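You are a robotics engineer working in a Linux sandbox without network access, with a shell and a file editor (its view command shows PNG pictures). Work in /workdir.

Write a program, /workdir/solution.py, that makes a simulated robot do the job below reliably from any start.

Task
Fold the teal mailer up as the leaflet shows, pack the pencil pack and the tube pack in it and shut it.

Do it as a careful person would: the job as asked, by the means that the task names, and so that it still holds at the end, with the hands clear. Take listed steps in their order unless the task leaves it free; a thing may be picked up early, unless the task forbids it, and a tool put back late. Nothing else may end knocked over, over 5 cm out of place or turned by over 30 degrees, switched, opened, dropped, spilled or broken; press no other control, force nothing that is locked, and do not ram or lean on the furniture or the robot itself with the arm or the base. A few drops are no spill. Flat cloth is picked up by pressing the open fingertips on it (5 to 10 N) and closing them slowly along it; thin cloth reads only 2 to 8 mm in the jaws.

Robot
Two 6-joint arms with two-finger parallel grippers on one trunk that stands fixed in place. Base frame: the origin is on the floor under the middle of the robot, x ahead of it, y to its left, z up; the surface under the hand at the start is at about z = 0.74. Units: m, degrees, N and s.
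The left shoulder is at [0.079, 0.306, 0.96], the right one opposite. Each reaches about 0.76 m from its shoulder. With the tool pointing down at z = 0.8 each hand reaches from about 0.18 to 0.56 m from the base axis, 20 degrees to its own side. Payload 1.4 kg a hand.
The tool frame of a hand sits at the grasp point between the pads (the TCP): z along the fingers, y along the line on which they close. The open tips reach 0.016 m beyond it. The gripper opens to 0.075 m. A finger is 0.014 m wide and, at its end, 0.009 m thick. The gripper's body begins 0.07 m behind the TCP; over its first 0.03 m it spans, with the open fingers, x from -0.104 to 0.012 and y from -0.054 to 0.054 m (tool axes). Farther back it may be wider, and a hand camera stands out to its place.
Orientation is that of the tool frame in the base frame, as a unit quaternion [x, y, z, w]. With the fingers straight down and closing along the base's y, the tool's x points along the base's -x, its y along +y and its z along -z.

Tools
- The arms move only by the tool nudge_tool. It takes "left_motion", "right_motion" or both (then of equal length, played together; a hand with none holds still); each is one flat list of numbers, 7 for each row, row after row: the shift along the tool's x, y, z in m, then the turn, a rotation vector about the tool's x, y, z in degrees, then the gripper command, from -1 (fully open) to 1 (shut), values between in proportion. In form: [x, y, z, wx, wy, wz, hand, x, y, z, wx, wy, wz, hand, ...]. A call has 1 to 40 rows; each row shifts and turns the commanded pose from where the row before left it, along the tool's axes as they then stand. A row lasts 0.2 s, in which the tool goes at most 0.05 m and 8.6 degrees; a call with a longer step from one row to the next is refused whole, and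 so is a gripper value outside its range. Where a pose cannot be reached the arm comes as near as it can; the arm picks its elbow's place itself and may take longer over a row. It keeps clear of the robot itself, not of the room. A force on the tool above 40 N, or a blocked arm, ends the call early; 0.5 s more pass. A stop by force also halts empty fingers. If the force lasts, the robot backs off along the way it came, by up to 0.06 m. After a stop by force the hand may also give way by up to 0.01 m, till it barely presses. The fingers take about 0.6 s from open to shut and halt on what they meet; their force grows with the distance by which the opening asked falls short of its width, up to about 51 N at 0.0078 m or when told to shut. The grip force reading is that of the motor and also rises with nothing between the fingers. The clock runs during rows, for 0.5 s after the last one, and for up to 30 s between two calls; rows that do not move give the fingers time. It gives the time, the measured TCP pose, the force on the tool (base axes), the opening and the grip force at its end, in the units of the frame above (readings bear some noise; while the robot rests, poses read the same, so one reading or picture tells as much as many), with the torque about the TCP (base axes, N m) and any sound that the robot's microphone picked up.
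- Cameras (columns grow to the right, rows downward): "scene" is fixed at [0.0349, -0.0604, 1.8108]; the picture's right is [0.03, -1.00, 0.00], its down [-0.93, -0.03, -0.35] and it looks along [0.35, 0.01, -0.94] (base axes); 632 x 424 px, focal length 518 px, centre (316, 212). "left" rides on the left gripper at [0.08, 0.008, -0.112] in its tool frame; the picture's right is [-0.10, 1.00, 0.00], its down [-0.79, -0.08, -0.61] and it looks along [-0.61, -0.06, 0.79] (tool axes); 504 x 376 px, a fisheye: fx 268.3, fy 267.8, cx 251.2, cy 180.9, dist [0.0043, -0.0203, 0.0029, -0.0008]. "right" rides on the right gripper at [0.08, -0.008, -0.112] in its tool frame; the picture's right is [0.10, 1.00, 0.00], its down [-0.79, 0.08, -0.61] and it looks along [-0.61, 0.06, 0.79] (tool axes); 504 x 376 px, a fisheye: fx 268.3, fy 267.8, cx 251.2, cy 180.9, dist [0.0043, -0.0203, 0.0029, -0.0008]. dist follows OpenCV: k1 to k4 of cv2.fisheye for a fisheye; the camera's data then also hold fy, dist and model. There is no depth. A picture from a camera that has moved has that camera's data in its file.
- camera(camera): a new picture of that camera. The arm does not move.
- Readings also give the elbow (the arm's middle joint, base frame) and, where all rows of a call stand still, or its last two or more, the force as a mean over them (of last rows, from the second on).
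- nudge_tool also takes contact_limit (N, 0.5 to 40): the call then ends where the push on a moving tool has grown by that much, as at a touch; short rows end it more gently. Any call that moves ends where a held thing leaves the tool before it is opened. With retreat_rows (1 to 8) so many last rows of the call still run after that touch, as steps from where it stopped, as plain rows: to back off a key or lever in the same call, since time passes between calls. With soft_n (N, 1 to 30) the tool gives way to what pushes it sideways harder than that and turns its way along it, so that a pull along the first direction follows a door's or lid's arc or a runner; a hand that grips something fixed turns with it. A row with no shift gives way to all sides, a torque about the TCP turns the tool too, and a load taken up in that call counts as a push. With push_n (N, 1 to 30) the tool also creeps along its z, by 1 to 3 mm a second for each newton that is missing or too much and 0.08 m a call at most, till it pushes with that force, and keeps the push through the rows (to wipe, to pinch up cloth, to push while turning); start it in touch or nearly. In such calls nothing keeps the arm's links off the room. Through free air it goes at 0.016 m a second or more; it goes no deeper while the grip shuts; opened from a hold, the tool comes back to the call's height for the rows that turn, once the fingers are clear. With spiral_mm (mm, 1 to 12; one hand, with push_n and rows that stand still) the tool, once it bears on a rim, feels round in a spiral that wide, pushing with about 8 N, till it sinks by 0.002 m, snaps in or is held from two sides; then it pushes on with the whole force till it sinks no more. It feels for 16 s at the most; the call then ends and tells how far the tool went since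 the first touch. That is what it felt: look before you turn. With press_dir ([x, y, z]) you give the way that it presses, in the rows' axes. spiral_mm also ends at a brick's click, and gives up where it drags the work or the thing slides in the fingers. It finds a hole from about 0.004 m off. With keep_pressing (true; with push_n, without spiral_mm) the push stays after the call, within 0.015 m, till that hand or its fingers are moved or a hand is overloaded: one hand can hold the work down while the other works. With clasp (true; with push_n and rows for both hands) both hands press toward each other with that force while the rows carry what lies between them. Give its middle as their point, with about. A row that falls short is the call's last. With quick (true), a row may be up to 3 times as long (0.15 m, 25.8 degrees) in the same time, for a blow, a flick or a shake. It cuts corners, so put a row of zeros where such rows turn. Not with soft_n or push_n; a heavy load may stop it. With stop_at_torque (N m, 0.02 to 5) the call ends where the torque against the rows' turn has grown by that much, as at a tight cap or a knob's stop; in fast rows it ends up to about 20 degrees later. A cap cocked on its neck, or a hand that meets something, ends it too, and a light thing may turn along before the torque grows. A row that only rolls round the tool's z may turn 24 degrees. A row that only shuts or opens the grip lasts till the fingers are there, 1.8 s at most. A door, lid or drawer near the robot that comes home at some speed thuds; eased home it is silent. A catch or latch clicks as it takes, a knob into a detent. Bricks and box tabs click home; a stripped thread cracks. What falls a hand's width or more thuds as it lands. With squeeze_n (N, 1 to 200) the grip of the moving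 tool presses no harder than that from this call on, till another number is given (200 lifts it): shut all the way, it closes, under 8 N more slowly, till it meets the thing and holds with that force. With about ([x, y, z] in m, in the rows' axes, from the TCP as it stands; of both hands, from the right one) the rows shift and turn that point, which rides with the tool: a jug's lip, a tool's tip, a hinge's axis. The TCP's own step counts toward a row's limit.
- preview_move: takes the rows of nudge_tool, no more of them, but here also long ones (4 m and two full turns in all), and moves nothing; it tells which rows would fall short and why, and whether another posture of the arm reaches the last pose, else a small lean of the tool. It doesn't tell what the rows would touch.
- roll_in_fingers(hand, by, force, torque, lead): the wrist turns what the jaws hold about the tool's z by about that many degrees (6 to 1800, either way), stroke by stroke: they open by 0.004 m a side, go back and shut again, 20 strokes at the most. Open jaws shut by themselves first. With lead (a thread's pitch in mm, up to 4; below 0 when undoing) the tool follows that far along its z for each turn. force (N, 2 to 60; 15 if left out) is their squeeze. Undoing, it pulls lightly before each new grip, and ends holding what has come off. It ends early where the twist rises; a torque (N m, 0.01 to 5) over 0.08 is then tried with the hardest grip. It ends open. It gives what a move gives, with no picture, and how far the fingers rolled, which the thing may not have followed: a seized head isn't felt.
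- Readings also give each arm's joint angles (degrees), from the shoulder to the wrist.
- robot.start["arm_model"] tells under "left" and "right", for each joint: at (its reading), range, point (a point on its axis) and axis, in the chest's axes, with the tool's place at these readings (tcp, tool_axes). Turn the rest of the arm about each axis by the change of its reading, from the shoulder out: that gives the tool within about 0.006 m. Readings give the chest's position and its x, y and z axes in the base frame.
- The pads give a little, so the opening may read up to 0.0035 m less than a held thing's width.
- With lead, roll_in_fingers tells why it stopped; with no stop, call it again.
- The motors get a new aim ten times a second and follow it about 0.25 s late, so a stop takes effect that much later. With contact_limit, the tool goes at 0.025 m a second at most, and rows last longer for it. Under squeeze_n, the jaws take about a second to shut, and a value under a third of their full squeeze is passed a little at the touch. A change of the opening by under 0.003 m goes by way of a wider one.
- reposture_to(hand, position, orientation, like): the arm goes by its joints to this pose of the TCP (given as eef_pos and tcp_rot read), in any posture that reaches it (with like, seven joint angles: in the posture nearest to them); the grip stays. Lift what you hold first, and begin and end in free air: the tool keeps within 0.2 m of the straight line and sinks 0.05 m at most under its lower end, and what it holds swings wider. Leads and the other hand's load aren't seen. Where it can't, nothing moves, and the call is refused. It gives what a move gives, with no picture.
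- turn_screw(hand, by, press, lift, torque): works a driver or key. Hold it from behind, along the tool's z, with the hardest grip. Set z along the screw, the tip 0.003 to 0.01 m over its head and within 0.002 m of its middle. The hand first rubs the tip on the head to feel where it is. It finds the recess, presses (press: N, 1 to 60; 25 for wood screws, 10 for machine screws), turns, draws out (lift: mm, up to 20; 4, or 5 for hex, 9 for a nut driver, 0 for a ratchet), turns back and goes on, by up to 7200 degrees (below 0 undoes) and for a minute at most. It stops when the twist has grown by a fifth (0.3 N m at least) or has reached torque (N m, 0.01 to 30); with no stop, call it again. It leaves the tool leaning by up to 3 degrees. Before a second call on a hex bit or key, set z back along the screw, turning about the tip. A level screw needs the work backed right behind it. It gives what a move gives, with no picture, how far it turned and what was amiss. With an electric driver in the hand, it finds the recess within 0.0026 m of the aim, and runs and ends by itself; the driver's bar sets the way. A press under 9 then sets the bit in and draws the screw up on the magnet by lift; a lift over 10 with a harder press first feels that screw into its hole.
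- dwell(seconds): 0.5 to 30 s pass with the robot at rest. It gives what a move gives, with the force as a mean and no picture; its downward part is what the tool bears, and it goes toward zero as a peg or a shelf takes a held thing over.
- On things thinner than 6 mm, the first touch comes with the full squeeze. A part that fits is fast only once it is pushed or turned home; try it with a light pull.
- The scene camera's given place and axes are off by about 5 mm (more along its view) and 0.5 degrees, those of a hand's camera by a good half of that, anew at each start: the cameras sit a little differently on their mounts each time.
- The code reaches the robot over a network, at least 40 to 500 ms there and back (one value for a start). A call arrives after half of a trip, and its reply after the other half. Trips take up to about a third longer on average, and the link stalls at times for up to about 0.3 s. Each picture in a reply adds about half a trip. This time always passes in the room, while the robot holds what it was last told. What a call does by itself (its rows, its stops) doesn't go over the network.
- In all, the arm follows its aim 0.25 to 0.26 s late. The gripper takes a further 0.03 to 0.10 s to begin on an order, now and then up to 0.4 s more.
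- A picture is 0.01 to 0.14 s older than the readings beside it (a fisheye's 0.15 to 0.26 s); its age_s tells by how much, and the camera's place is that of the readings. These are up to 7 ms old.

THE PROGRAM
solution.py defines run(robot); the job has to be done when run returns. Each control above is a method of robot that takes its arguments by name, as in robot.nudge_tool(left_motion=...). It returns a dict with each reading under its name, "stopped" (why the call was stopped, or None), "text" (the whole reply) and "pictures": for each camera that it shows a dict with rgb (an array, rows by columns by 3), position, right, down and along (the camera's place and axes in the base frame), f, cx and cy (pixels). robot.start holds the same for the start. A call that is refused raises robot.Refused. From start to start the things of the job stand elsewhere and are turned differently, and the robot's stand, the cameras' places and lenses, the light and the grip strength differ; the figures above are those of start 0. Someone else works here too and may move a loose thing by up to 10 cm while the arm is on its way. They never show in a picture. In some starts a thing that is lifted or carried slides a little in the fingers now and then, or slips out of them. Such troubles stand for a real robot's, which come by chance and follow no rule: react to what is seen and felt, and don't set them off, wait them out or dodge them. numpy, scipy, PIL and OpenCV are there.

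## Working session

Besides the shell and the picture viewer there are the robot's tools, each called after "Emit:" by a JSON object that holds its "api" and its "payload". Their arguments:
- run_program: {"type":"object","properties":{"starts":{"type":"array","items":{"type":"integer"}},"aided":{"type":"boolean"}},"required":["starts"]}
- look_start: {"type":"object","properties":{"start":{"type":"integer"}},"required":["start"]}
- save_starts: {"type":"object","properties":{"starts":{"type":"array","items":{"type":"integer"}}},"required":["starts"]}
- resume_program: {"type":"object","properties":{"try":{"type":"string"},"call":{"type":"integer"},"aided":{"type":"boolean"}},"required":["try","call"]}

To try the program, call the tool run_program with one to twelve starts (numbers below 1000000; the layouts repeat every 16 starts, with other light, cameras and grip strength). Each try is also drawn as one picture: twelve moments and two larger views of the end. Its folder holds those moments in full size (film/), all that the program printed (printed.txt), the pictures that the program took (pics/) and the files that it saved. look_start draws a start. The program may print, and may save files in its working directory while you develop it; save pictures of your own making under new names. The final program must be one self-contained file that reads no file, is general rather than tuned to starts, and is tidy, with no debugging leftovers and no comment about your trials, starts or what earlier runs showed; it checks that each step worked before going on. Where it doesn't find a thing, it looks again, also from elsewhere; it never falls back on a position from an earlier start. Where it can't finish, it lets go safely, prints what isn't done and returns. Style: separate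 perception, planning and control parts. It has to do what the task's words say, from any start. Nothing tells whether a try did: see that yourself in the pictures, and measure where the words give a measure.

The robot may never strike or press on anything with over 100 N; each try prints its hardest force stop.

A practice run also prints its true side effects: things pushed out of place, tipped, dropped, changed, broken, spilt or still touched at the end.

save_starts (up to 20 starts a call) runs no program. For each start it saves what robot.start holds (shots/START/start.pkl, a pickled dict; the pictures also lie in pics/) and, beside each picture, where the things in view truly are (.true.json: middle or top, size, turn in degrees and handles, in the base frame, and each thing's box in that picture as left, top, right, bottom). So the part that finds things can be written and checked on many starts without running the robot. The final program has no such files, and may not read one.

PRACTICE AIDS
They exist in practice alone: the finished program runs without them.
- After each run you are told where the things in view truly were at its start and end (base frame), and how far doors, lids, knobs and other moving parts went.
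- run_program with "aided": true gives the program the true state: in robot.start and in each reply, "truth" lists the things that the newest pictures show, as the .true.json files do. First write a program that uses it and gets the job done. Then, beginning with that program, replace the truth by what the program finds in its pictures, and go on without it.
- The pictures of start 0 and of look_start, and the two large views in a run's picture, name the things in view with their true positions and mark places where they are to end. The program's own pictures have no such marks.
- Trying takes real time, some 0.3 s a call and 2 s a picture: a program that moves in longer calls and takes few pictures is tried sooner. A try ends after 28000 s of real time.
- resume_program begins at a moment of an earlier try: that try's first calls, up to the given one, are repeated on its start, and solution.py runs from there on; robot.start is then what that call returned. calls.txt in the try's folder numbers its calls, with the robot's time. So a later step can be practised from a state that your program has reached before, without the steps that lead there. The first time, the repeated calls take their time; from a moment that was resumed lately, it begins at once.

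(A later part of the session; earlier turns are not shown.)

```bash
cd /workdir; ls; wc -l src/*.py dev/*.py
```

```text
dev
old
pics
runs
shots
solution.py
src
start0
tmp
   264 src/a_geometry.py
   158 src/b1_finding.py
   154 src/b2_planning.py
   261 src/b3_strokes.py
   200 src/b4_plans.py
   429 src/b_perception.py
   179 src/c_control.py
   338 src/d_skills.py
   217 src/e_job.py
    37 dev/armfit.py
     9 dev/build.py
    33 dev/cam.py
   166 dev/clear.py
    26 dev/feas.py
    35 dev/flatfit.py
    10 dev/flex.py
    53 dev/kin.py
    20 dev/kin0.py
    73 dev/lab.py
   215 dev/lid.py
    13 dev/mont.py
    55 dev/mountfit.py
   105 dev/ops.py
    82 dev/ops2.py
    24 dev/ortho.py
  2201 dev/program.py
    80 dev/rig.py
    35 dev/rig2.py
   143 dev/rig3.py
    13 dev/t_find.py
    25 dev/t_plan.py
    28 dev/t_track.py
    21 dev/viz.py
  5702 total
```

```bash
cd /workdir; cat src/a_geometry.py src/b_perception.py
```

```text
"""Fold the teal mailer, pack the two packs in it and shut it."""
import contextlib
import copy
import itertools
import math

import cv2
import numpy as np
from scipy.ndimage import map_coordinates
from scipy.optimize import least_squares
from scipy.spatial import ConvexHull, cKDTree
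from scipy.spatial.transform import Rotation

# ======================================================================================
# Geometry
# ======================================================================================

HANDS = ("left", "right")
SIDE = {"left": 1.0, "right": -1.0}
OTHER = {"left": "right", "right": "left"}
EX, EY, UP = np.eye(3)
MM = 1e-3
TABLE = 0.74
TIP = 0.016


def sind(a):
    return np.sin(np.radians(a))


def cosd(a):
    return np.cos(np.radians(a))


def wrap(a, period=360.0):
    return (a + period / 2) % period - period / 2


def unit(v):
    v = np.asarray(v, float)
    return v / (np.linalg.norm(v, axis=-1, keepdims=True) + 1e-12)


def exp_rot(v):
    t = float(np.sqrt(v[0] ** 2 + v[1] ** 2 + v[2] ** 2)) + 1e-12
    k = np.array([[0, -v[2], v[1]], [v[2], 0, -v[0]], [-v[1], v[0], 0]]) / t
    return np.eye(3) + np.sin(t) * k + (1 - np.cos(t)) * k @ k


def log_rot(R):
    return Rotation.from_matrix(R).as_rotvec()


def turn(axis, degrees):
    return exp_rot(unit(axis) * np.radians(degrees))


def pose(p=(0, 0, 0), R=np.eye(3)):
    T = np.eye(4)
    T[:3, :3], T[:3, 3] = R, p
    return T


def inverse(T):
    return pose(-T[:3, :3].T @ T[:3, 3], T[:3, :3].T)


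def apply(T, points):
    return np.asarray(points, float) @ T[:3, :3].T + T[:3, 3]


def shifted(T, d):
    return pose(T[:3, 3] + d, T[:3, :3])


def nudged(T, twist):
    """T shifted by twist[:3] and turned about its own origin by twist[3:], in outer axes."""
    return pose(T[:3, 3] + twist[:3], exp_rot(twist[3:]) @ T[:3, :3])


def frame(z, x):
    z = unit(z)
    x = unit(x - z * np.dot(x, z))
    return np.column_stack([x, np.cross(z, x), z])


def table_pose(x, y, yaw):
    return pose([x, y, TABLE], turn(UP, yaw))


def yaw_of(T):
    return float(np.degrees(np.arctan2(T[1, 0], T[0, 0])))


def between(A, B, t):
    R = A[:3, :3] @ exp_rot(t * log_rot(A[:3, :3].T @ B[:3, :3]))
    return pose(A[:3, 3] * (1 - t) + B[:3, 3] * t, R)


def steps(A, B, shift, degrees):
    angle = np.degrees(np.linalg.norm(log_rot(A[:3, :3].T @ B[:3, :3])))
    return max(1, int(np.ceil(max(np.linalg.norm(A[:3, 3] - B[:3, 3]) / shift, angle / degrees) - 1e-9)))


class Kinematics:
    """One arm's joint chain, all joints at zero, and its closed-form inverse."""

    LOW = np.radians([-148, -88, 2, -88, 2, -118])
    HIGH = np.radians([173, 118, 175, 88, 178, 118])

    def __init__(self, hand):
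        s = self.side = SIDE[hand]
        y = 0.3 * s
        self.shoulder = np.array([0.06, y, 0.96])
        self.points = np.array([[0.06, y, 0.92], [0.08, y, 0.96], [0.08, y, 1.224],
                                [0.02, y, 1.469], [0.02, y, 1.543], [0.02, y, 1.543]])
        self.axes = np.array([[0, 0, -s], [0, 1, 0], [0, 1, 0], [0, 1, 0], [-s, 0, 0], [0, 1, 0]], float)
        self.tool = pose([0.064, y - s * 0.1663, 1.543], [[1, 0, 0], [0, 0, -s], [0, s, 0]])

    def chain(self, q):
        """The tool pose, and a point on each joint's axis with that axis."""
        T, points, axes = np.eye(4), [], []
        for p, a, angle in zip(self.points, self.axes, q):
            points.append(apply(T, p))
            axes.append(T[:3, :3] @ a)
            R = exp_rot(a * angle)
            T = T @ pose(p - R @ p, R)
        return T @ self.tool, np.array(points), np.array(axes)

    def forward(self, q):
        return self.chain(q)[0]

    def jacobian(self, q):
        T, points, axes = self.chain(q)
        return np.vstack([np.cross(axes, T[:3, 3] - points).T, axes.T])

    def solve(self, T):
        """Joint angles for a tool pose, or None beyond the arm's length."""
        s = self.side
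        x, z = T[:3, 0].tolist(), T[:3, 2].tolist()
        wrist = (T[:3, 3] - 0.1663 * T[:3, 2] - 0.044 * T[:3, 0] - self.shoulder).tolist()
        azimuth = math.atan2(wrist[1], wrist[0])
        ca, sa = math.cos(azimuth), math.sin(azimuth)
        pitch = math.atan2(ca * z[0] + sa * z[1], z[2]) % (2 * math.pi)
        cp, sp = math.cos(pitch), math.sin(pitch)
        r, h = math.hypot(wrist[0], wrist[1]) - 0.02 - 0.074 * sp, wrist[2] - 0.074 * cp
        upper, fore, crank = 0.264, math.hypot(0.06, 0.245), math.atan2(0.06, 0.245)
        c = (r * r + h * h - upper ** 2 - fore ** 2) / (2 * upper * fore)
        if abs(c) > 1:
            return None
        elbow = math.acos(c)
        lift = math.atan2(r, h) - math.atan2(fore * math.sin(elbow), upper + fore * c)
        sway = math.acos(min(max(s * (sa * z[0] - ca * z[1]), -1), 1))
        ahead, aside = ca * x[0] + sa * x[1], ca * x[1] - sa * x[0]
        roll = math.atan2(-s * aside * math.sin(sway) - (sp * ahead + cp * x[2]) * math.cos(sway), cp * ahead - sp * x[2])
        return np.array([-s * azimuth, lift, elbow + crank, pitch - lift - elbow - crank, sway, roll])

    def slack(self, q):
        """Degrees left to the nearest joint limit or to a stretched elbow."""
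        return math.degrees(min(np.minimum(q - self.LOW, self.HIGH - q).min(), q[2] - 0.4))

    def margin(self, T):
        q = self.solve(T)
        return -90.0 if q is None else self.slack(q)


KINEMATICS = {hand: Kinematics(hand) for hand in HANDS}


# ======================================================================================
# The mailer: u runs along its length, v toward the lid, w up
# ======================================================================================

CARD = 3 * MM
HALF_LENGTH = 88 * MM
TAG, HAND_AT = {1: "+", -1: "-"}, {1: "right", -1: "left"}
SPANS = {"lid": (-60, 100), "front ear": (-25, 105), "back ear": (-60, 105), "wing": (-20, 180)}


class Panel:
    """A convex piece of the blank. Its outline (mm) begins and ends on its crease."""

    def __init__(self, name, parent, outward, outline, creases=()):
        self.name, self.parent = name, parent
        self.span = np.radians(SPANS.get(name.strip("+-"), (-8, 120)))
        self.outline = np.column_stack([np.array(outline) * MM, np.zeros(len(outline))])
        self.hinge = (self.outline[0] + self.outline[-1]) / 2
        self.axis = np.cross([*outward, 0.0], UP)
        self.middle = self.outline.mean(0)
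        self.along = unit(np.roll(self.outline, -1, 0) - self.outline)
        self.normals = np.cross(self.along, UP)
        self.normals *= np.sign(((self.outline - self.middle) * self.normals).sum(1))[:, None]
        self.creases = {len(outline) - 1, *creases}

    def contains(self, points, margin=0.0):
        return (points @ self.normals.T - (self.outline * self.normals).sum(1) < margin).all(-1)


def _panels():
    def symmetric(half):
        return half + [(-u, v) for u, v in reversed(half)]

    corner = [(49 + 22 * cosd(a), 238 + 22 * sind(a)) for a in (0, 30, 60, 90)]
    panels = [
        Panel("floor", None, (1, 0), symmetric([(88, -51.5), (88, 51.5)]), (0, 1, 2)),
        Panel("front", "floor", (0, -1), symmetric([(85, -51.5), (85, -109.5)]), (0, 2)),
        Panel("back", "floor", (0, 1), symmetric([(85, 51.5), (85, 109.5)]), (0, 1, 2)),
        Panel("lid", "back", (0, 1), symmetric([(77, 109.5), (77, 209)]), (0, 1, 2)),
        Panel("tuck", "lid", (0, 1), symmetric([(71, 209)] + corner)),
    ]
    ear = [(85, 55), (130, 55), (130, 92), (108, 107), (85, 107)]
    wing = [(77, 114), (85, 116), (95, 121), (105, 129), (115, 140), (125, 154), (125, 186), (77, 203)]
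    for s, tag in TAG.items():
        def add(name, parent, outline, creases=()):
            panels.append(Panel(name + tag, parent, (s, 0), [(s * u, v) for u, v in outline], creases))

        add("front ear", "front", [(u, -v) for u, v in ear])
        add("back ear", "back", ear)
        add("wing", "lid", wing)
        add("outer", "floor", [(88, -53), (146.3, -53), (146.3, 53), (88, 53)], (1,))
        add("top", "outer" + tag, [(146.3, -49.5), (153, -49.5), (153, 49.5), (146.3, 49.5)], (1,))
        add("inner", "top" + tag, [(153, -49.5), (209.5, -47), (209.5, 47), (153, 49.5)])
    return panels


PANELS = _panels()
INDEX = {panel.name: k for k, panel in enumerate(PANELS)}
PARENT = [INDEX.get(panel.parent, -1) for panel in PANELS]


def panel_poses(M, angles):
    """For each panel, the motion from the flat blank's mid-plane to its place; angles in radians."""
    poses = [M @ pose([0, 0, CARD / 2])]
    for panel, parent, angle in zip(PANELS[1:], PARENT[1:], angles):
        R = exp_rot(panel.axis * angle)
        poses.append(poses[parent] @ pose(panel.hinge - R @ panel.hinge, R))
    return np.array(poses)


def carried_by():
    """Which panels (rows) each crease (columns) carries."""
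    table = np.zeros((len(PANELS), len(PANELS)), bool)
    for k in range(1, len(PANELS)):
        table[k] = table[PARENT[k]]
        table[k, k] = True
    return table[:, 1:]


CARRIED = carried_by()


def _panel_samples(panel, spacing=12 * MM):
    low, high = panel.outline.min(0), panel.outline.max(0)
    grid = np.array([[u, v, 0] for u in np.arange(low[0], high[0], 2 * spacing) for v in np.arange(low[1], high[1], 2 * spacing)])
    borders = [np.linspace(a, b, int(np.linalg.norm(b - a) / spacing) + 1, endpoint=False)
               for a, b in zip(panel.outline, np.roll(panel.outline, -1, 0))]
    return np.vstack([grid[panel.contains(grid)]] + borders)


PANEL_SAMPLES = [_panel_samples(panel) for panel in PANELS]


def mailer_points(M, angles):
    return np.vstack([apply(T, samples) for T, samples in zip(panel_poses(M, angles), PANEL_SAMPLES)])
from a_geometry import *
# ======================================================================================
# Perception
# ======================================================================================

TEAL = 0.3


class Picture:
    """A picture with its camera model and the colour channels that the fits use."""

    def __init__(self, data):
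        self.rgb = np.asarray(data["rgb"])
        left, _, right = np.linalg.svd(np.column_stack([data["right"], data["down"], data["along"]]))
        self.given = pose(data["position"], left @ right)
        self.focal = np.array([data["f"], data.get("fy", data["f"])], float)
        self.centre = np.array([data["cx"], data["cy"]], float)
        self.dist = np.array(data["dist"]) if data.get("model") == "fisheye" else None
        colour = cv2.GaussianBlur(self.rgb.astype(np.float32), (0, 0), 0.6)
        self.grey = colour.mean(2)
        self.shade = np.log(self.grey + 12)
        cyan = (colour[..., 1] + colour[..., 2]) / 2
        self.chroma = cyan - colour[..., 0]
        self.teal = self.chroma / (cyan + 12)

    def _stretch(self, t):
        k, t2 = self.dist, t * t
        return 1 + t2 * (k[0] + t2 * (k[1] + t2 * (k[2] + t2 * k[3])))

    def project(self, T, points):
        X = (np.asarray(points, float) - T[:3, 3]) @ T[:3, :3]
        if self.dist is None:
            return X[..., :2] / np.maximum(X[..., 2:], 1e-3) * self.focal + self.centre
        r = np.linalg.norm(X[..., :2], axis=-1, keepdims=True) + 1e-12
        t = np.minimum(np.arctan2(r, X[..., 2:]), 1.7)
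        return X[..., :2] / r * t * self._stretch(t) * self.focal + self.centre

    def rays(self, T, pixels):
        m = (np.asarray(pixels, float) - self.centre) / self.focal
        if self.dist is None:
            return unit(np.concatenate([m, np.ones(m.shape[:-1] + (1,))], -1)) @ T[:3, :3].T
        t = d = np.linalg.norm(m, axis=-1, keepdims=True) + 1e-12
        for _ in range(8):
            t = d / self._stretch(t)
        return np.concatenate([m / d * np.sin(t), np.cos(t)], -1) @ T[:3, :3].T

    def on_level(self, T, pixels, height):
        rays = self.rays(T, pixels)
        return T[:3, 3] + rays * (height - T[2, 3]) / np.minimum(rays[..., 2:], -1e-3)

    def grid(self, step):
        return np.dstack(np.indices(self.grey.shape)[::-1])[step // 2::step, step // 2::step]

    @staticmethod
    def read(channel, pixels, outside=0.0):
        return map_coordinates(channel, [pixels[..., 1], pixels[..., 0]], order=1, cval=outside)


def nominal_mount(hand):
    s = SIDE[hand]
    return pose([0.0803, s * 0.0078, -0.1116], frame([-0.6091, -s * 0.0598, 0.7908], np.array([-s * 0.0977, 0.9952, 0])))


def find_mount(picture, hand):
    """Where the camera sits on its gripper, from the outline of the open fingers."""
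    outlines = (([[5, 3.33, 18.57], [5, 8.37, -9.78], [5, 27.06, -55]], (8, 8), 1),
                ([[-2.85, 0, 18.57], [-40.74, 2.28, -20], [-60.83, 4.41, -40]], (8, 4), -1),
                ([[4, 0, 18.57], [4, 3.33, 18.57]], (2,), 1))
    points, tangents = [], []
    for s in (1, -1):
        for corners, counts, sense in outlines:
            corners = np.array(corners, float)
            for a, b, count in zip(corners[:-1], corners[1:], counts):
                for t in np.arange(1, count + 1) / (count + 1):
                    points.append((a + (b - a) * t + [0, 37.5, 0]) * [MM, s * MM, MM])
                    tangents.append(unit((b - a) * sense * s * [1, s, 1]))
    points, tangents = np.array(points), np.array(tangents)
    scale = np.array([3 * MM] * 3 + [np.radians(0.25)] * 3)
    nominal, x = nominal_mount(hand), np.zeros(6)
    for reach in (14, 10, 6, 3, 3):
        T = nudged(nominal, x * scale)
        pixels = picture.project(T, points)
        normals = unit((picture.project(T, points + tangents * MM) - pixels)[:, ::-1] * [1, -1])
        t = np.arange(-reach - 1, reach + 1.01, 0.25)
        profile = picture.read(picture.grey, pixels[:, None] + t[:, None] * normals[:, None])
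        rise = profile[:, 8:] - profile[:, :-8]
        best, top = rise.argmax(1), rise.max(1)
        good = (top > 25) & (best > 0) & (best < rise.shape[1] - 1)
        weight = np.maximum(rise - 0.6 * top[:, None], 0) * (abs(np.arange(rise.shape[1]) - best[:, None]) < 8)
        found = pixels + normals * ((weight @ t[4:-4]) / (weight.sum(1) + 1e-9))[:, None]

        def misfit(y):
            gaps = ((picture.project(nudged(nominal, y * scale), points) - found) * normals).sum(1)
            return np.concatenate([gaps * good / 0.3, y])

        x = least_squares(misfit, x, loss="soft_l1", f_scale=2).x
    return nudged(nominal, x * scale)


def gripper_solids(opening):
    """Convex pieces of a gripper in its tool frame, each as its corner points."""
    finger = np.array([[6, 0, 19], [6, 4, 19], [-5, 0, 19], [-5, 4, 19], [6, 28, -57], [6, 0, -57], [0, 28, -72], [0, 0, -72],
                       [-42, 0, -20], [-42, 10, -20], [-100, 0, -52], [-100, 22, -57]]) * MM
    body = np.array([[x, y, z] for x in (-104, 8) for y in (-52, 52) for z in (-70, -100)]) * MM
    return [(finger + [0, opening / 2, 0]) * [1, s, 1] for s in (1, -1)] + [body]


def robot_mask(picture, camera, arms, own=None):
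    """True where the picture is clear of the robot. arms: hand -> (joint angles, tool pose, opening)."""
< truncated lines 374-411 >
...j != k
                          and (PARENT[j] == k or PARENT[k] == j) and other.contains(beyond)]
                if not (panel.name == "front" and abs(p[0]) < 12 * MM and p[1] < -0.1):
                    rows.append((k, p, panel.along[side], panel.normals[side], joined[0] if joined else -1))
    return [np.array(column) for column in zip(*rows)]


EDGE_PANEL, EDGE_POINT, EDGE_ALONG, EDGE_NORMAL, EDGE_JOINED = _outline_samples()


RIMS = [np.vstack([np.linspace(a, b, int(np.linalg.norm(b - a) / 0.02) + 1, endpoint=False)
                   for a, b in zip(panel.outline, np.roll(panel.outline, -1, 0))]) for panel in PANELS]


def fill(shape, polygons):
    mask = np.zeros(shape, np.uint8)
    for polygon in polygons:
        cv2.fillPoly(mask, [np.round(np.clip(polygon, -2000, 2000) * 8).astype(np.int32)], 1, shift=3)
    return mask


def cast(poses, eye, rays):
    """For rays from the eye, the distance to each panel's near face (infinite where it is missed)."""
    depth = np.full((len(rays), len(PANELS)), np.inf)
    for k, (panel, T) in enumerate(zip(PANELS, poses)):
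        origin, local = (eye - T[:3, 3]) @ T[:3, :3], rays @ T[:3, :3]
        t = (np.sign(origin[2]) * CARD / 2 - origin[2]) / (local[:, 2] + 1e-12)
        hit = (t > 0) & panel.contains(origin + t[:, None] * local)
        depth[hit, k] = t[hit]
    return depth


class Outline:
    """The borders of the mailer's teal faces that a camera should see."""

    def __init__(self, picture, camera, poses, clear):
        eye = camera[:3, 3]
        facing = ((eye - poses[:, :3, 3]) * poses[:, :3, 2]).sum(1)
        R, sense = poses[EDGE_PANEL, :3, :3], np.sign(facing)[EDGE_PANEL]
        points = np.einsum("nij,nj->ni", R, EDGE_POINT + np.outer(sense, UP) * CARD / 2) + poses[EDGE_PANEL, :3, 3]
        pixels = picture.project(camera, points)
        outward = picture.project(camera, points + np.einsum("nij,nj->ni", R, EDGE_NORMAL) * MM) - pixels
        along = picture.project(camera, points + np.einsum("nij,nj->ni", R, EDGE_ALONG) * MM) - pixels
        normals = unit(along[:, ::-1] * [1, -1])
        spread = (outward * normals).sum(1)
        normals *= np.sign(spread)[:, None]
        rows = np.arange(len(points))
        inside = cast(poses, eye, picture.rays(camera, pixels - 2 * normals))
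        beyond = cast(poses, eye, picture.rays(camera, pixels + 3 * normals))
        own = inside[rows, EDGE_PANEL]
        open_air = np.isinf(beyond.min(1))
        crease = EDGE_JOINED >= 0
        covered = beyond.min(1) < np.linalg.norm(points - eye, axis=1) - 6 * MM
        keep = np.isfinite(own) & (own <= inside.min(1) + 1e-4) & ~covered & (abs(spread) > 0.05)
        keep &= open_air | ~crease & (beyond.min(1) > own + 8 * MM)
        free = clear.astype(np.float32)
        keep &= (picture.read(free, pixels - 2 * normals) > 0.99) & (picture.read(free, pixels + 2 * normals) > 0.99)
        self.panel, self.points, self.pixels = EDGE_PANEL[keep], points[keep], pixels[keep]
        self.normals, self.open_air, self.crease = normals[keep], open_air[keep], crease[keep]
        self.weight = np.minimum(np.linalg.norm(along[keep], axis=1), 1.0) * np.where(self.crease, 0.4, 1.0)
        moved = picture.project(camera, self.points[:, None] + np.eye(3) * 1e-5) - self.pixels[:, None]
        self.gain = np.einsum("nij,nj->ni", moved, self.normals) / 1e-5

    def response(self, picture, clear, reach):
        """How much each place on each border's normal looks like the end of a teal face."""
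        t = np.arange(-reach - 3, reach + 3.01, 0.5)
        line = self.pixels[:, None] + t[:, None] * self.normals[:, None]
        teal, chroma, shade = (picture.read(c, line) for c in (picture.teal, picture.chroma, picture.shade))
        free = picture.read(clear.astype(np.float32), line)[:, 6:-6] > 0.99
        inner, outer = teal[:, 2:-10], np.minimum(teal[:, 8:-4], teal[:, 11:-1])
        fall = (chroma[:, 4:-8] - chroma[:, 8:-4]) / (np.maximum(chroma[:, 2:-10], 0) + 8)
        ends = np.clip(fall, 0, 1) * np.clip((inner - outer) / 0.25, 0, 1)
        step = np.clip(abs(shade[:, 4:-8] - shade[:, 8:-4]) * 1.5, 0, 0.5) * ~self.open_air[:, None]
        strength = np.maximum(ends, step) * np.clip((np.minimum(inner, teal[:, :-12]) - 0.15) / 0.1, 0, 1)
        return t[6:-6], strength * free


class Belief:
    """Gaussian belief about the mailer's place and creases, and the errors of arms and scene camera."""

    PLACE, ANGLES, SCENE, SIZE = slice(0, 6), slice(6, 22), slice(34, 40), 46
    JOINTS = {"left": slice(22, 28), "right": slice(28, 34)}
    LOCAL = slice(40, 46)
    LOCAL_SPREAD = np.array([2.5 * MM] * 3 + [np.radians(0.5)] * 3)

    def __init__(self):
        self.x = np.zeros(self.SIZE)
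        spread = np.zeros(self.SIZE)
        spread[self.PLACE] = [0.02, 0.02, 0.3 * MM, 0.002, 0.002, 0.1]
        spread[self.ANGLES] = np.radians(0.3)
        spread[22:34] = np.radians([1, 1.5, 1.5, 2, 1.5, 1.5] * 2)
        spread[self.SCENE] = [5 * MM, 5 * MM, 10 * MM] + [np.radians(0.5)] * 3
        spread[self.LOCAL] = self.LOCAL_SPREAD
        self.P = np.diag(spread ** 2)

    def place(self, x=None):
        p = (self.x if x is None else x)[self.PLACE]
        return pose(p[:3] + [0, 0, TABLE], exp_rot([p[3], p[4], 0]) @ exp_rot([0, 0, p[5]]))

    def angle(self, name):
        return float(np.degrees(self.x[self.ANGLES][INDEX[name] - 1]))

    def doubt(self, name):
        return float(np.degrees(np.sqrt(np.diag(self.P)[self.ANGLES][INDEX[name] - 1])))

    def points(self):
        return mailer_points(self.place(), self.x[self.ANGLES])

    def loosen(self, k, value, spread):
        self.x[k] = value
        self.P[k, :], self.P[:, k] = 0, 0
        self.P[k, k] = spread ** 2

    def expect_angle(self, name, degrees, spread):
        self.loosen(self.ANGLES.start + INDEX[name] - 1, np.radians(degrees), np.radians(spread))

    def expect_place(self, M, shift, degrees):
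        values = (M[0, 3], M[1, 3], 0, 0, 0, np.radians(yaw_of(M)))
        for k, spread in enumerate((shift, shift, 0.3 * MM, 0.004, 0.004, np.radians(degrees))):
            self.loosen(k, values[k], spread)

    def disturb(self, shift, degrees):
        for k, spread in ((0, shift), (1, shift), (5, np.radians(degrees))):
            self.P[k, k] += spread ** 2

    def tool(self, hand, q, x=None):
        x = self.x if x is None else x
        return nudged(KINEMATICS[hand].forward(q + x[self.JOINTS[hand]]), x[self.LOCAL])


class View:
    """A picture, the arms' joint angles and openings as it was taken, and the hand and mount of its camera."""

    def __init__(self, picture, arms, hand=None, mount=None):
        self.picture, self.arms, self.hand, self.mount = picture, arms, hand, mount


class Sighting:
    """One view, to be explained by a state near the belief."""

    def __init__(self, belief, view, leaflet=()):
        self.belief = belief = copy.deepcopy(belief)
        self.picture, self.hand, self.mount = view.picture, view.hand, view.mount
        self.q = view.arms[self.hand][0] if self.hand else None
        for k, spread in zip(range(belief.LOCAL.start, belief.SIZE), belief.LOCAL_SPREAD):
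            belief.loosen(k, 0.0, spread)
        arms = {h: (q + belief.x[belief.JOINTS[h]], belief.tool(h, q), opening) for h, (q, opening) in view.arms.items()}
        camera = self.camera(belief.x)
        self.clear = robot_mask(self.picture, camera, arms, self.hand)
        ground = self.picture.on_level(camera, self.picture.grid(4), TABLE)[..., :2]
        table = (ground[..., 0] < 0.95) & (abs(ground[..., 1]) < 0.9)
        if len(leaflet):
            faces = ConvexHull(np.vstack([leaflet, leaflet + 9 * (leaflet - camera[:2, 3])])).equations
            table &= (ground @ faces[:, :2].T + faces[:, 2]).max(2) > 0
        self.table = cv2.resize(table.astype(np.uint8), self.clear.shape[::-1], interpolation=cv2.INTER_NEAREST) > 0

    def camera(self, x):
        if self.hand:
            return self.belief.tool(self.hand, self.q, x) @ self.mount
        return nudged(self.picture.given, x[Belief.SCENE])

    def outline(self, x):
        """The visible borders at state x, and how far each moves across itself per unit of the state."""
        b, camera = self.belief, self.camera(x)
        poses = panel_poses(b.place(x), x[b.ANGLES])
        o = Outline(self.picture, camera, poses, self.clear)

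        def about(origin):
            return np.hstack([o.gain, np.cross(o.points - origin, o.gain)])

        J = np.zeros((len(o.points), b.SIZE))
        J[:, b.PLACE] = about(b.place(x)[:3, 3])
        for k, panel in enumerate(PANELS[1:], 1):
            moment = np.cross(o.points - apply(poses[k], panel.hinge), o.gain)
            J[:, b.ANGLES.start + k - 1] = moment @ (poses[k][:3, :3] @ panel.axis) * CARRIED[o.panel, k - 1]
        if self.hand:
            J[:, b.LOCAL] = -about(b.tool(self.hand, self.q, x)[:3, 3])
            J[:, b.JOINTS[self.hand]] = J[:, b.LOCAL] @ KINEMATICS[self.hand].jacobian(self.q + x[b.JOINTS[self.hand]])
        else:
            J[:, b.SCENE] = -about(camera[:3, 3])
        return o, J

    def search(self, x, random, trials=150):
        """The best of many guesses, each built by trusting a few edges in turn."""
        o, J = self.outline(x)
        if len(J) < 10:
            return x
        P0 = self.belief.P
        reach = float(np.clip(np.ceil(2.5 * np.sqrt(((J @ P0) * J).sum(1).max())), 4, 70))
        t, strength = o.response(self.picture, self.clear, reach)
        peaks = strength * (strength >= np.roll(strength, 1, 1)) * (strength >= np.roll(strength, -1, 1)) * (strength > 0.2)
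        wide = cv2.GaussianBlur(cv2.dilate(np.minimum(strength * 2, 1).astype(np.float32), np.ones((1, 3))), (9, 1), 2)
        rows, best, best_score = np.arange(len(J)), x, -np.inf
        information = np.linalg.inv(P0)
        for _ in range(trials):
            d, P = self.belief.x - x, P0.copy()
            for _ in range(14):
                variance = ((J @ P) * J).sum(1) + 1
                i = random.choice(len(J), p=np.minimum(variance, 30) / np.minimum(variance, 30).sum())
                odds = peaks[i] * np.exp(-0.5 * (t - J[i] @ d) ** 2 / variance[i])
                if random.random() * (odds.sum() + 0.03) < odds.sum():
                    gain = P @ J[i] / variance[i]
                    d = d + gain * (random.choice(t, p=odds / odds.sum()) - J[i] @ d)
                    P -= np.outer(gain, gain) * variance[i]
            column = np.clip(np.round((J @ d - t[0]) * 2).astype(int), 0, len(t) - 1)
            off = x + d - self.belief.x
            score = wide[rows, column] @ o.weight - 0.5 * off @ information @ off
            if score > best_score:
                best, best_score = x + d, score
        return best

    def refine(self, x, widths=(4, 3, 2, 1.5, 1, 1)):
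        """Pull the borders onto the nearest edges; gives the state, its covariance and each border's match."""
        information = np.linalg.inv(self.belief.P)
        for width in widths:
            o, J = self.outline(x)
            t, strength = o.response(self.picture, self.clear, 3 * width + 1)
            best = (strength * np.exp(-0.5 * (t / (1.5 * width)) ** 2)).argmax(1)
            top = strength[np.arange(len(J)), best]
            near = np.maximum(strength - 0.6 * top[:, None], 0) * (abs(t - t[best][:, None]) <= 1.5)
            gap = near @ t / (near.sum(1) + 1e-9)
            found = np.clip(top * 4 - 0.4, 0, 1)
            d = np.zeros(len(x))
            for _ in range(3):
                match = found / (1 + ((gap - J @ d) / width) ** 2)
                w = match * o.weight / 1.5 ** 2
                A = information + J.T @ (J * w[:, None])
                d = np.linalg.solve(A, J.T @ (w * gap) + information @ (self.belief.x - x))
            x = x + d
        return x, np.linalg.inv(A), o, match

    def silhouette(self, x):
        """The areas (m2) where picture and state both show the mailer, and where only one of them does."""
        b, camera = self.belief, self.camera(x)
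        poses = panel_poses(b.place(x), x[b.ANGLES])
        drawn = fill(self.clear.shape, [self.picture.project(camera, apply(T, rim)) for T, rim in zip(poses, RIMS)]) > 0
        teal = self.picture.teal > TEAL
        differ = (drawn & ~teal | teal & ~drawn & self.table) & self.clear
        differ = cv2.morphologyEx(differ.astype(np.uint8), cv2.MORPH_OPEN, np.ones((3, 3)))
        pixel = (np.linalg.norm(camera[:3, 3] - b.place(x)[:3, 3]) / self.picture.focal[0]) ** 2
        return (drawn & teal & self.clear).sum() * pixel, differ.sum() * pixel

    def merit(self, x):
        """How well a state explains the picture's edges and its teal."""
        b, camera = self.belief, self.camera(x)
        o = Outline(self.picture, camera, panel_poses(b.place(x), x[b.ANGLES]), self.clear)
        t, strength = o.response(self.picture, self.clear, 5)
        found = (np.minimum(strength * 2.5, 1) * np.exp(-0.5 * (t / 3) ** 2)).max(1)
        return (found - 0.4) @ o.weight - self.silhouette(x)[1] / (40 * MM * MM)

    def scan(self, x, k):
        """The state with the one crease k turned to where it best explains the picture."""
        mean, spread = self.belief.x[k], np.sqrt(self.belief.P[k, k])
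        low, high = np.clip(mean + np.array([-2.5, 2.5]) * spread, *PANELS[k - Belief.ANGLES.start + 1].span)
        options = np.tile(x, (int((high - low) / np.radians(5)) + 2, 1))
        options[:, k] = np.linspace(low, high, len(options))
        return max(options, key=lambda y: self.merit(y) - ((y[k] - mean) / spread) ** 2)

    def fit(self, random):
        """Explain the picture; creases that are hardly known are first tried all along their range."""
        b = self.belief
        vague = [k for k in range(b.ANGLES.start, b.ANGLES.stop) if b.P[k, k] > np.radians(11) ** 2]
        guesses = [self.refine(self.search(b.x, random), (4, 3))[0] for _ in range(3)]
        x = max(guesses, key=self.merit)
        for k in vague + vague[:-1]:
            x = self.scan(x, k)
        guesses = [self.refine(x), self.refine(self.search(x, random, 60))]
        return Fit(self, *max(guesses, key=lambda guess: self.merit(guess[0])))


class Fit:
    """A state found in a picture, its covariance, and whether it can be trusted."""

    def __init__(self, sighting, x, P, outline, match):
        self.sighting, self.x, self.P, self.outline, self.match = sighting, x, P, outline, match
        shared, differing = sighting.silhouette(x)
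        self.agreement = shared / (shared + differing + 1e-9)
        self.support = outline.weight @ (match > 0.4)
        self.share = self.support / (outline.weight.sum() + 1e-9)
        self.merit = sighting.merit(x)
        self.sound = self.support > 25 and self.share > 0.5 and self.agreement > 0.75
        self.good = self.sound and self.share > 0.75 and self.agreement > 0.93
        self.camera = sighting.camera(x)
```

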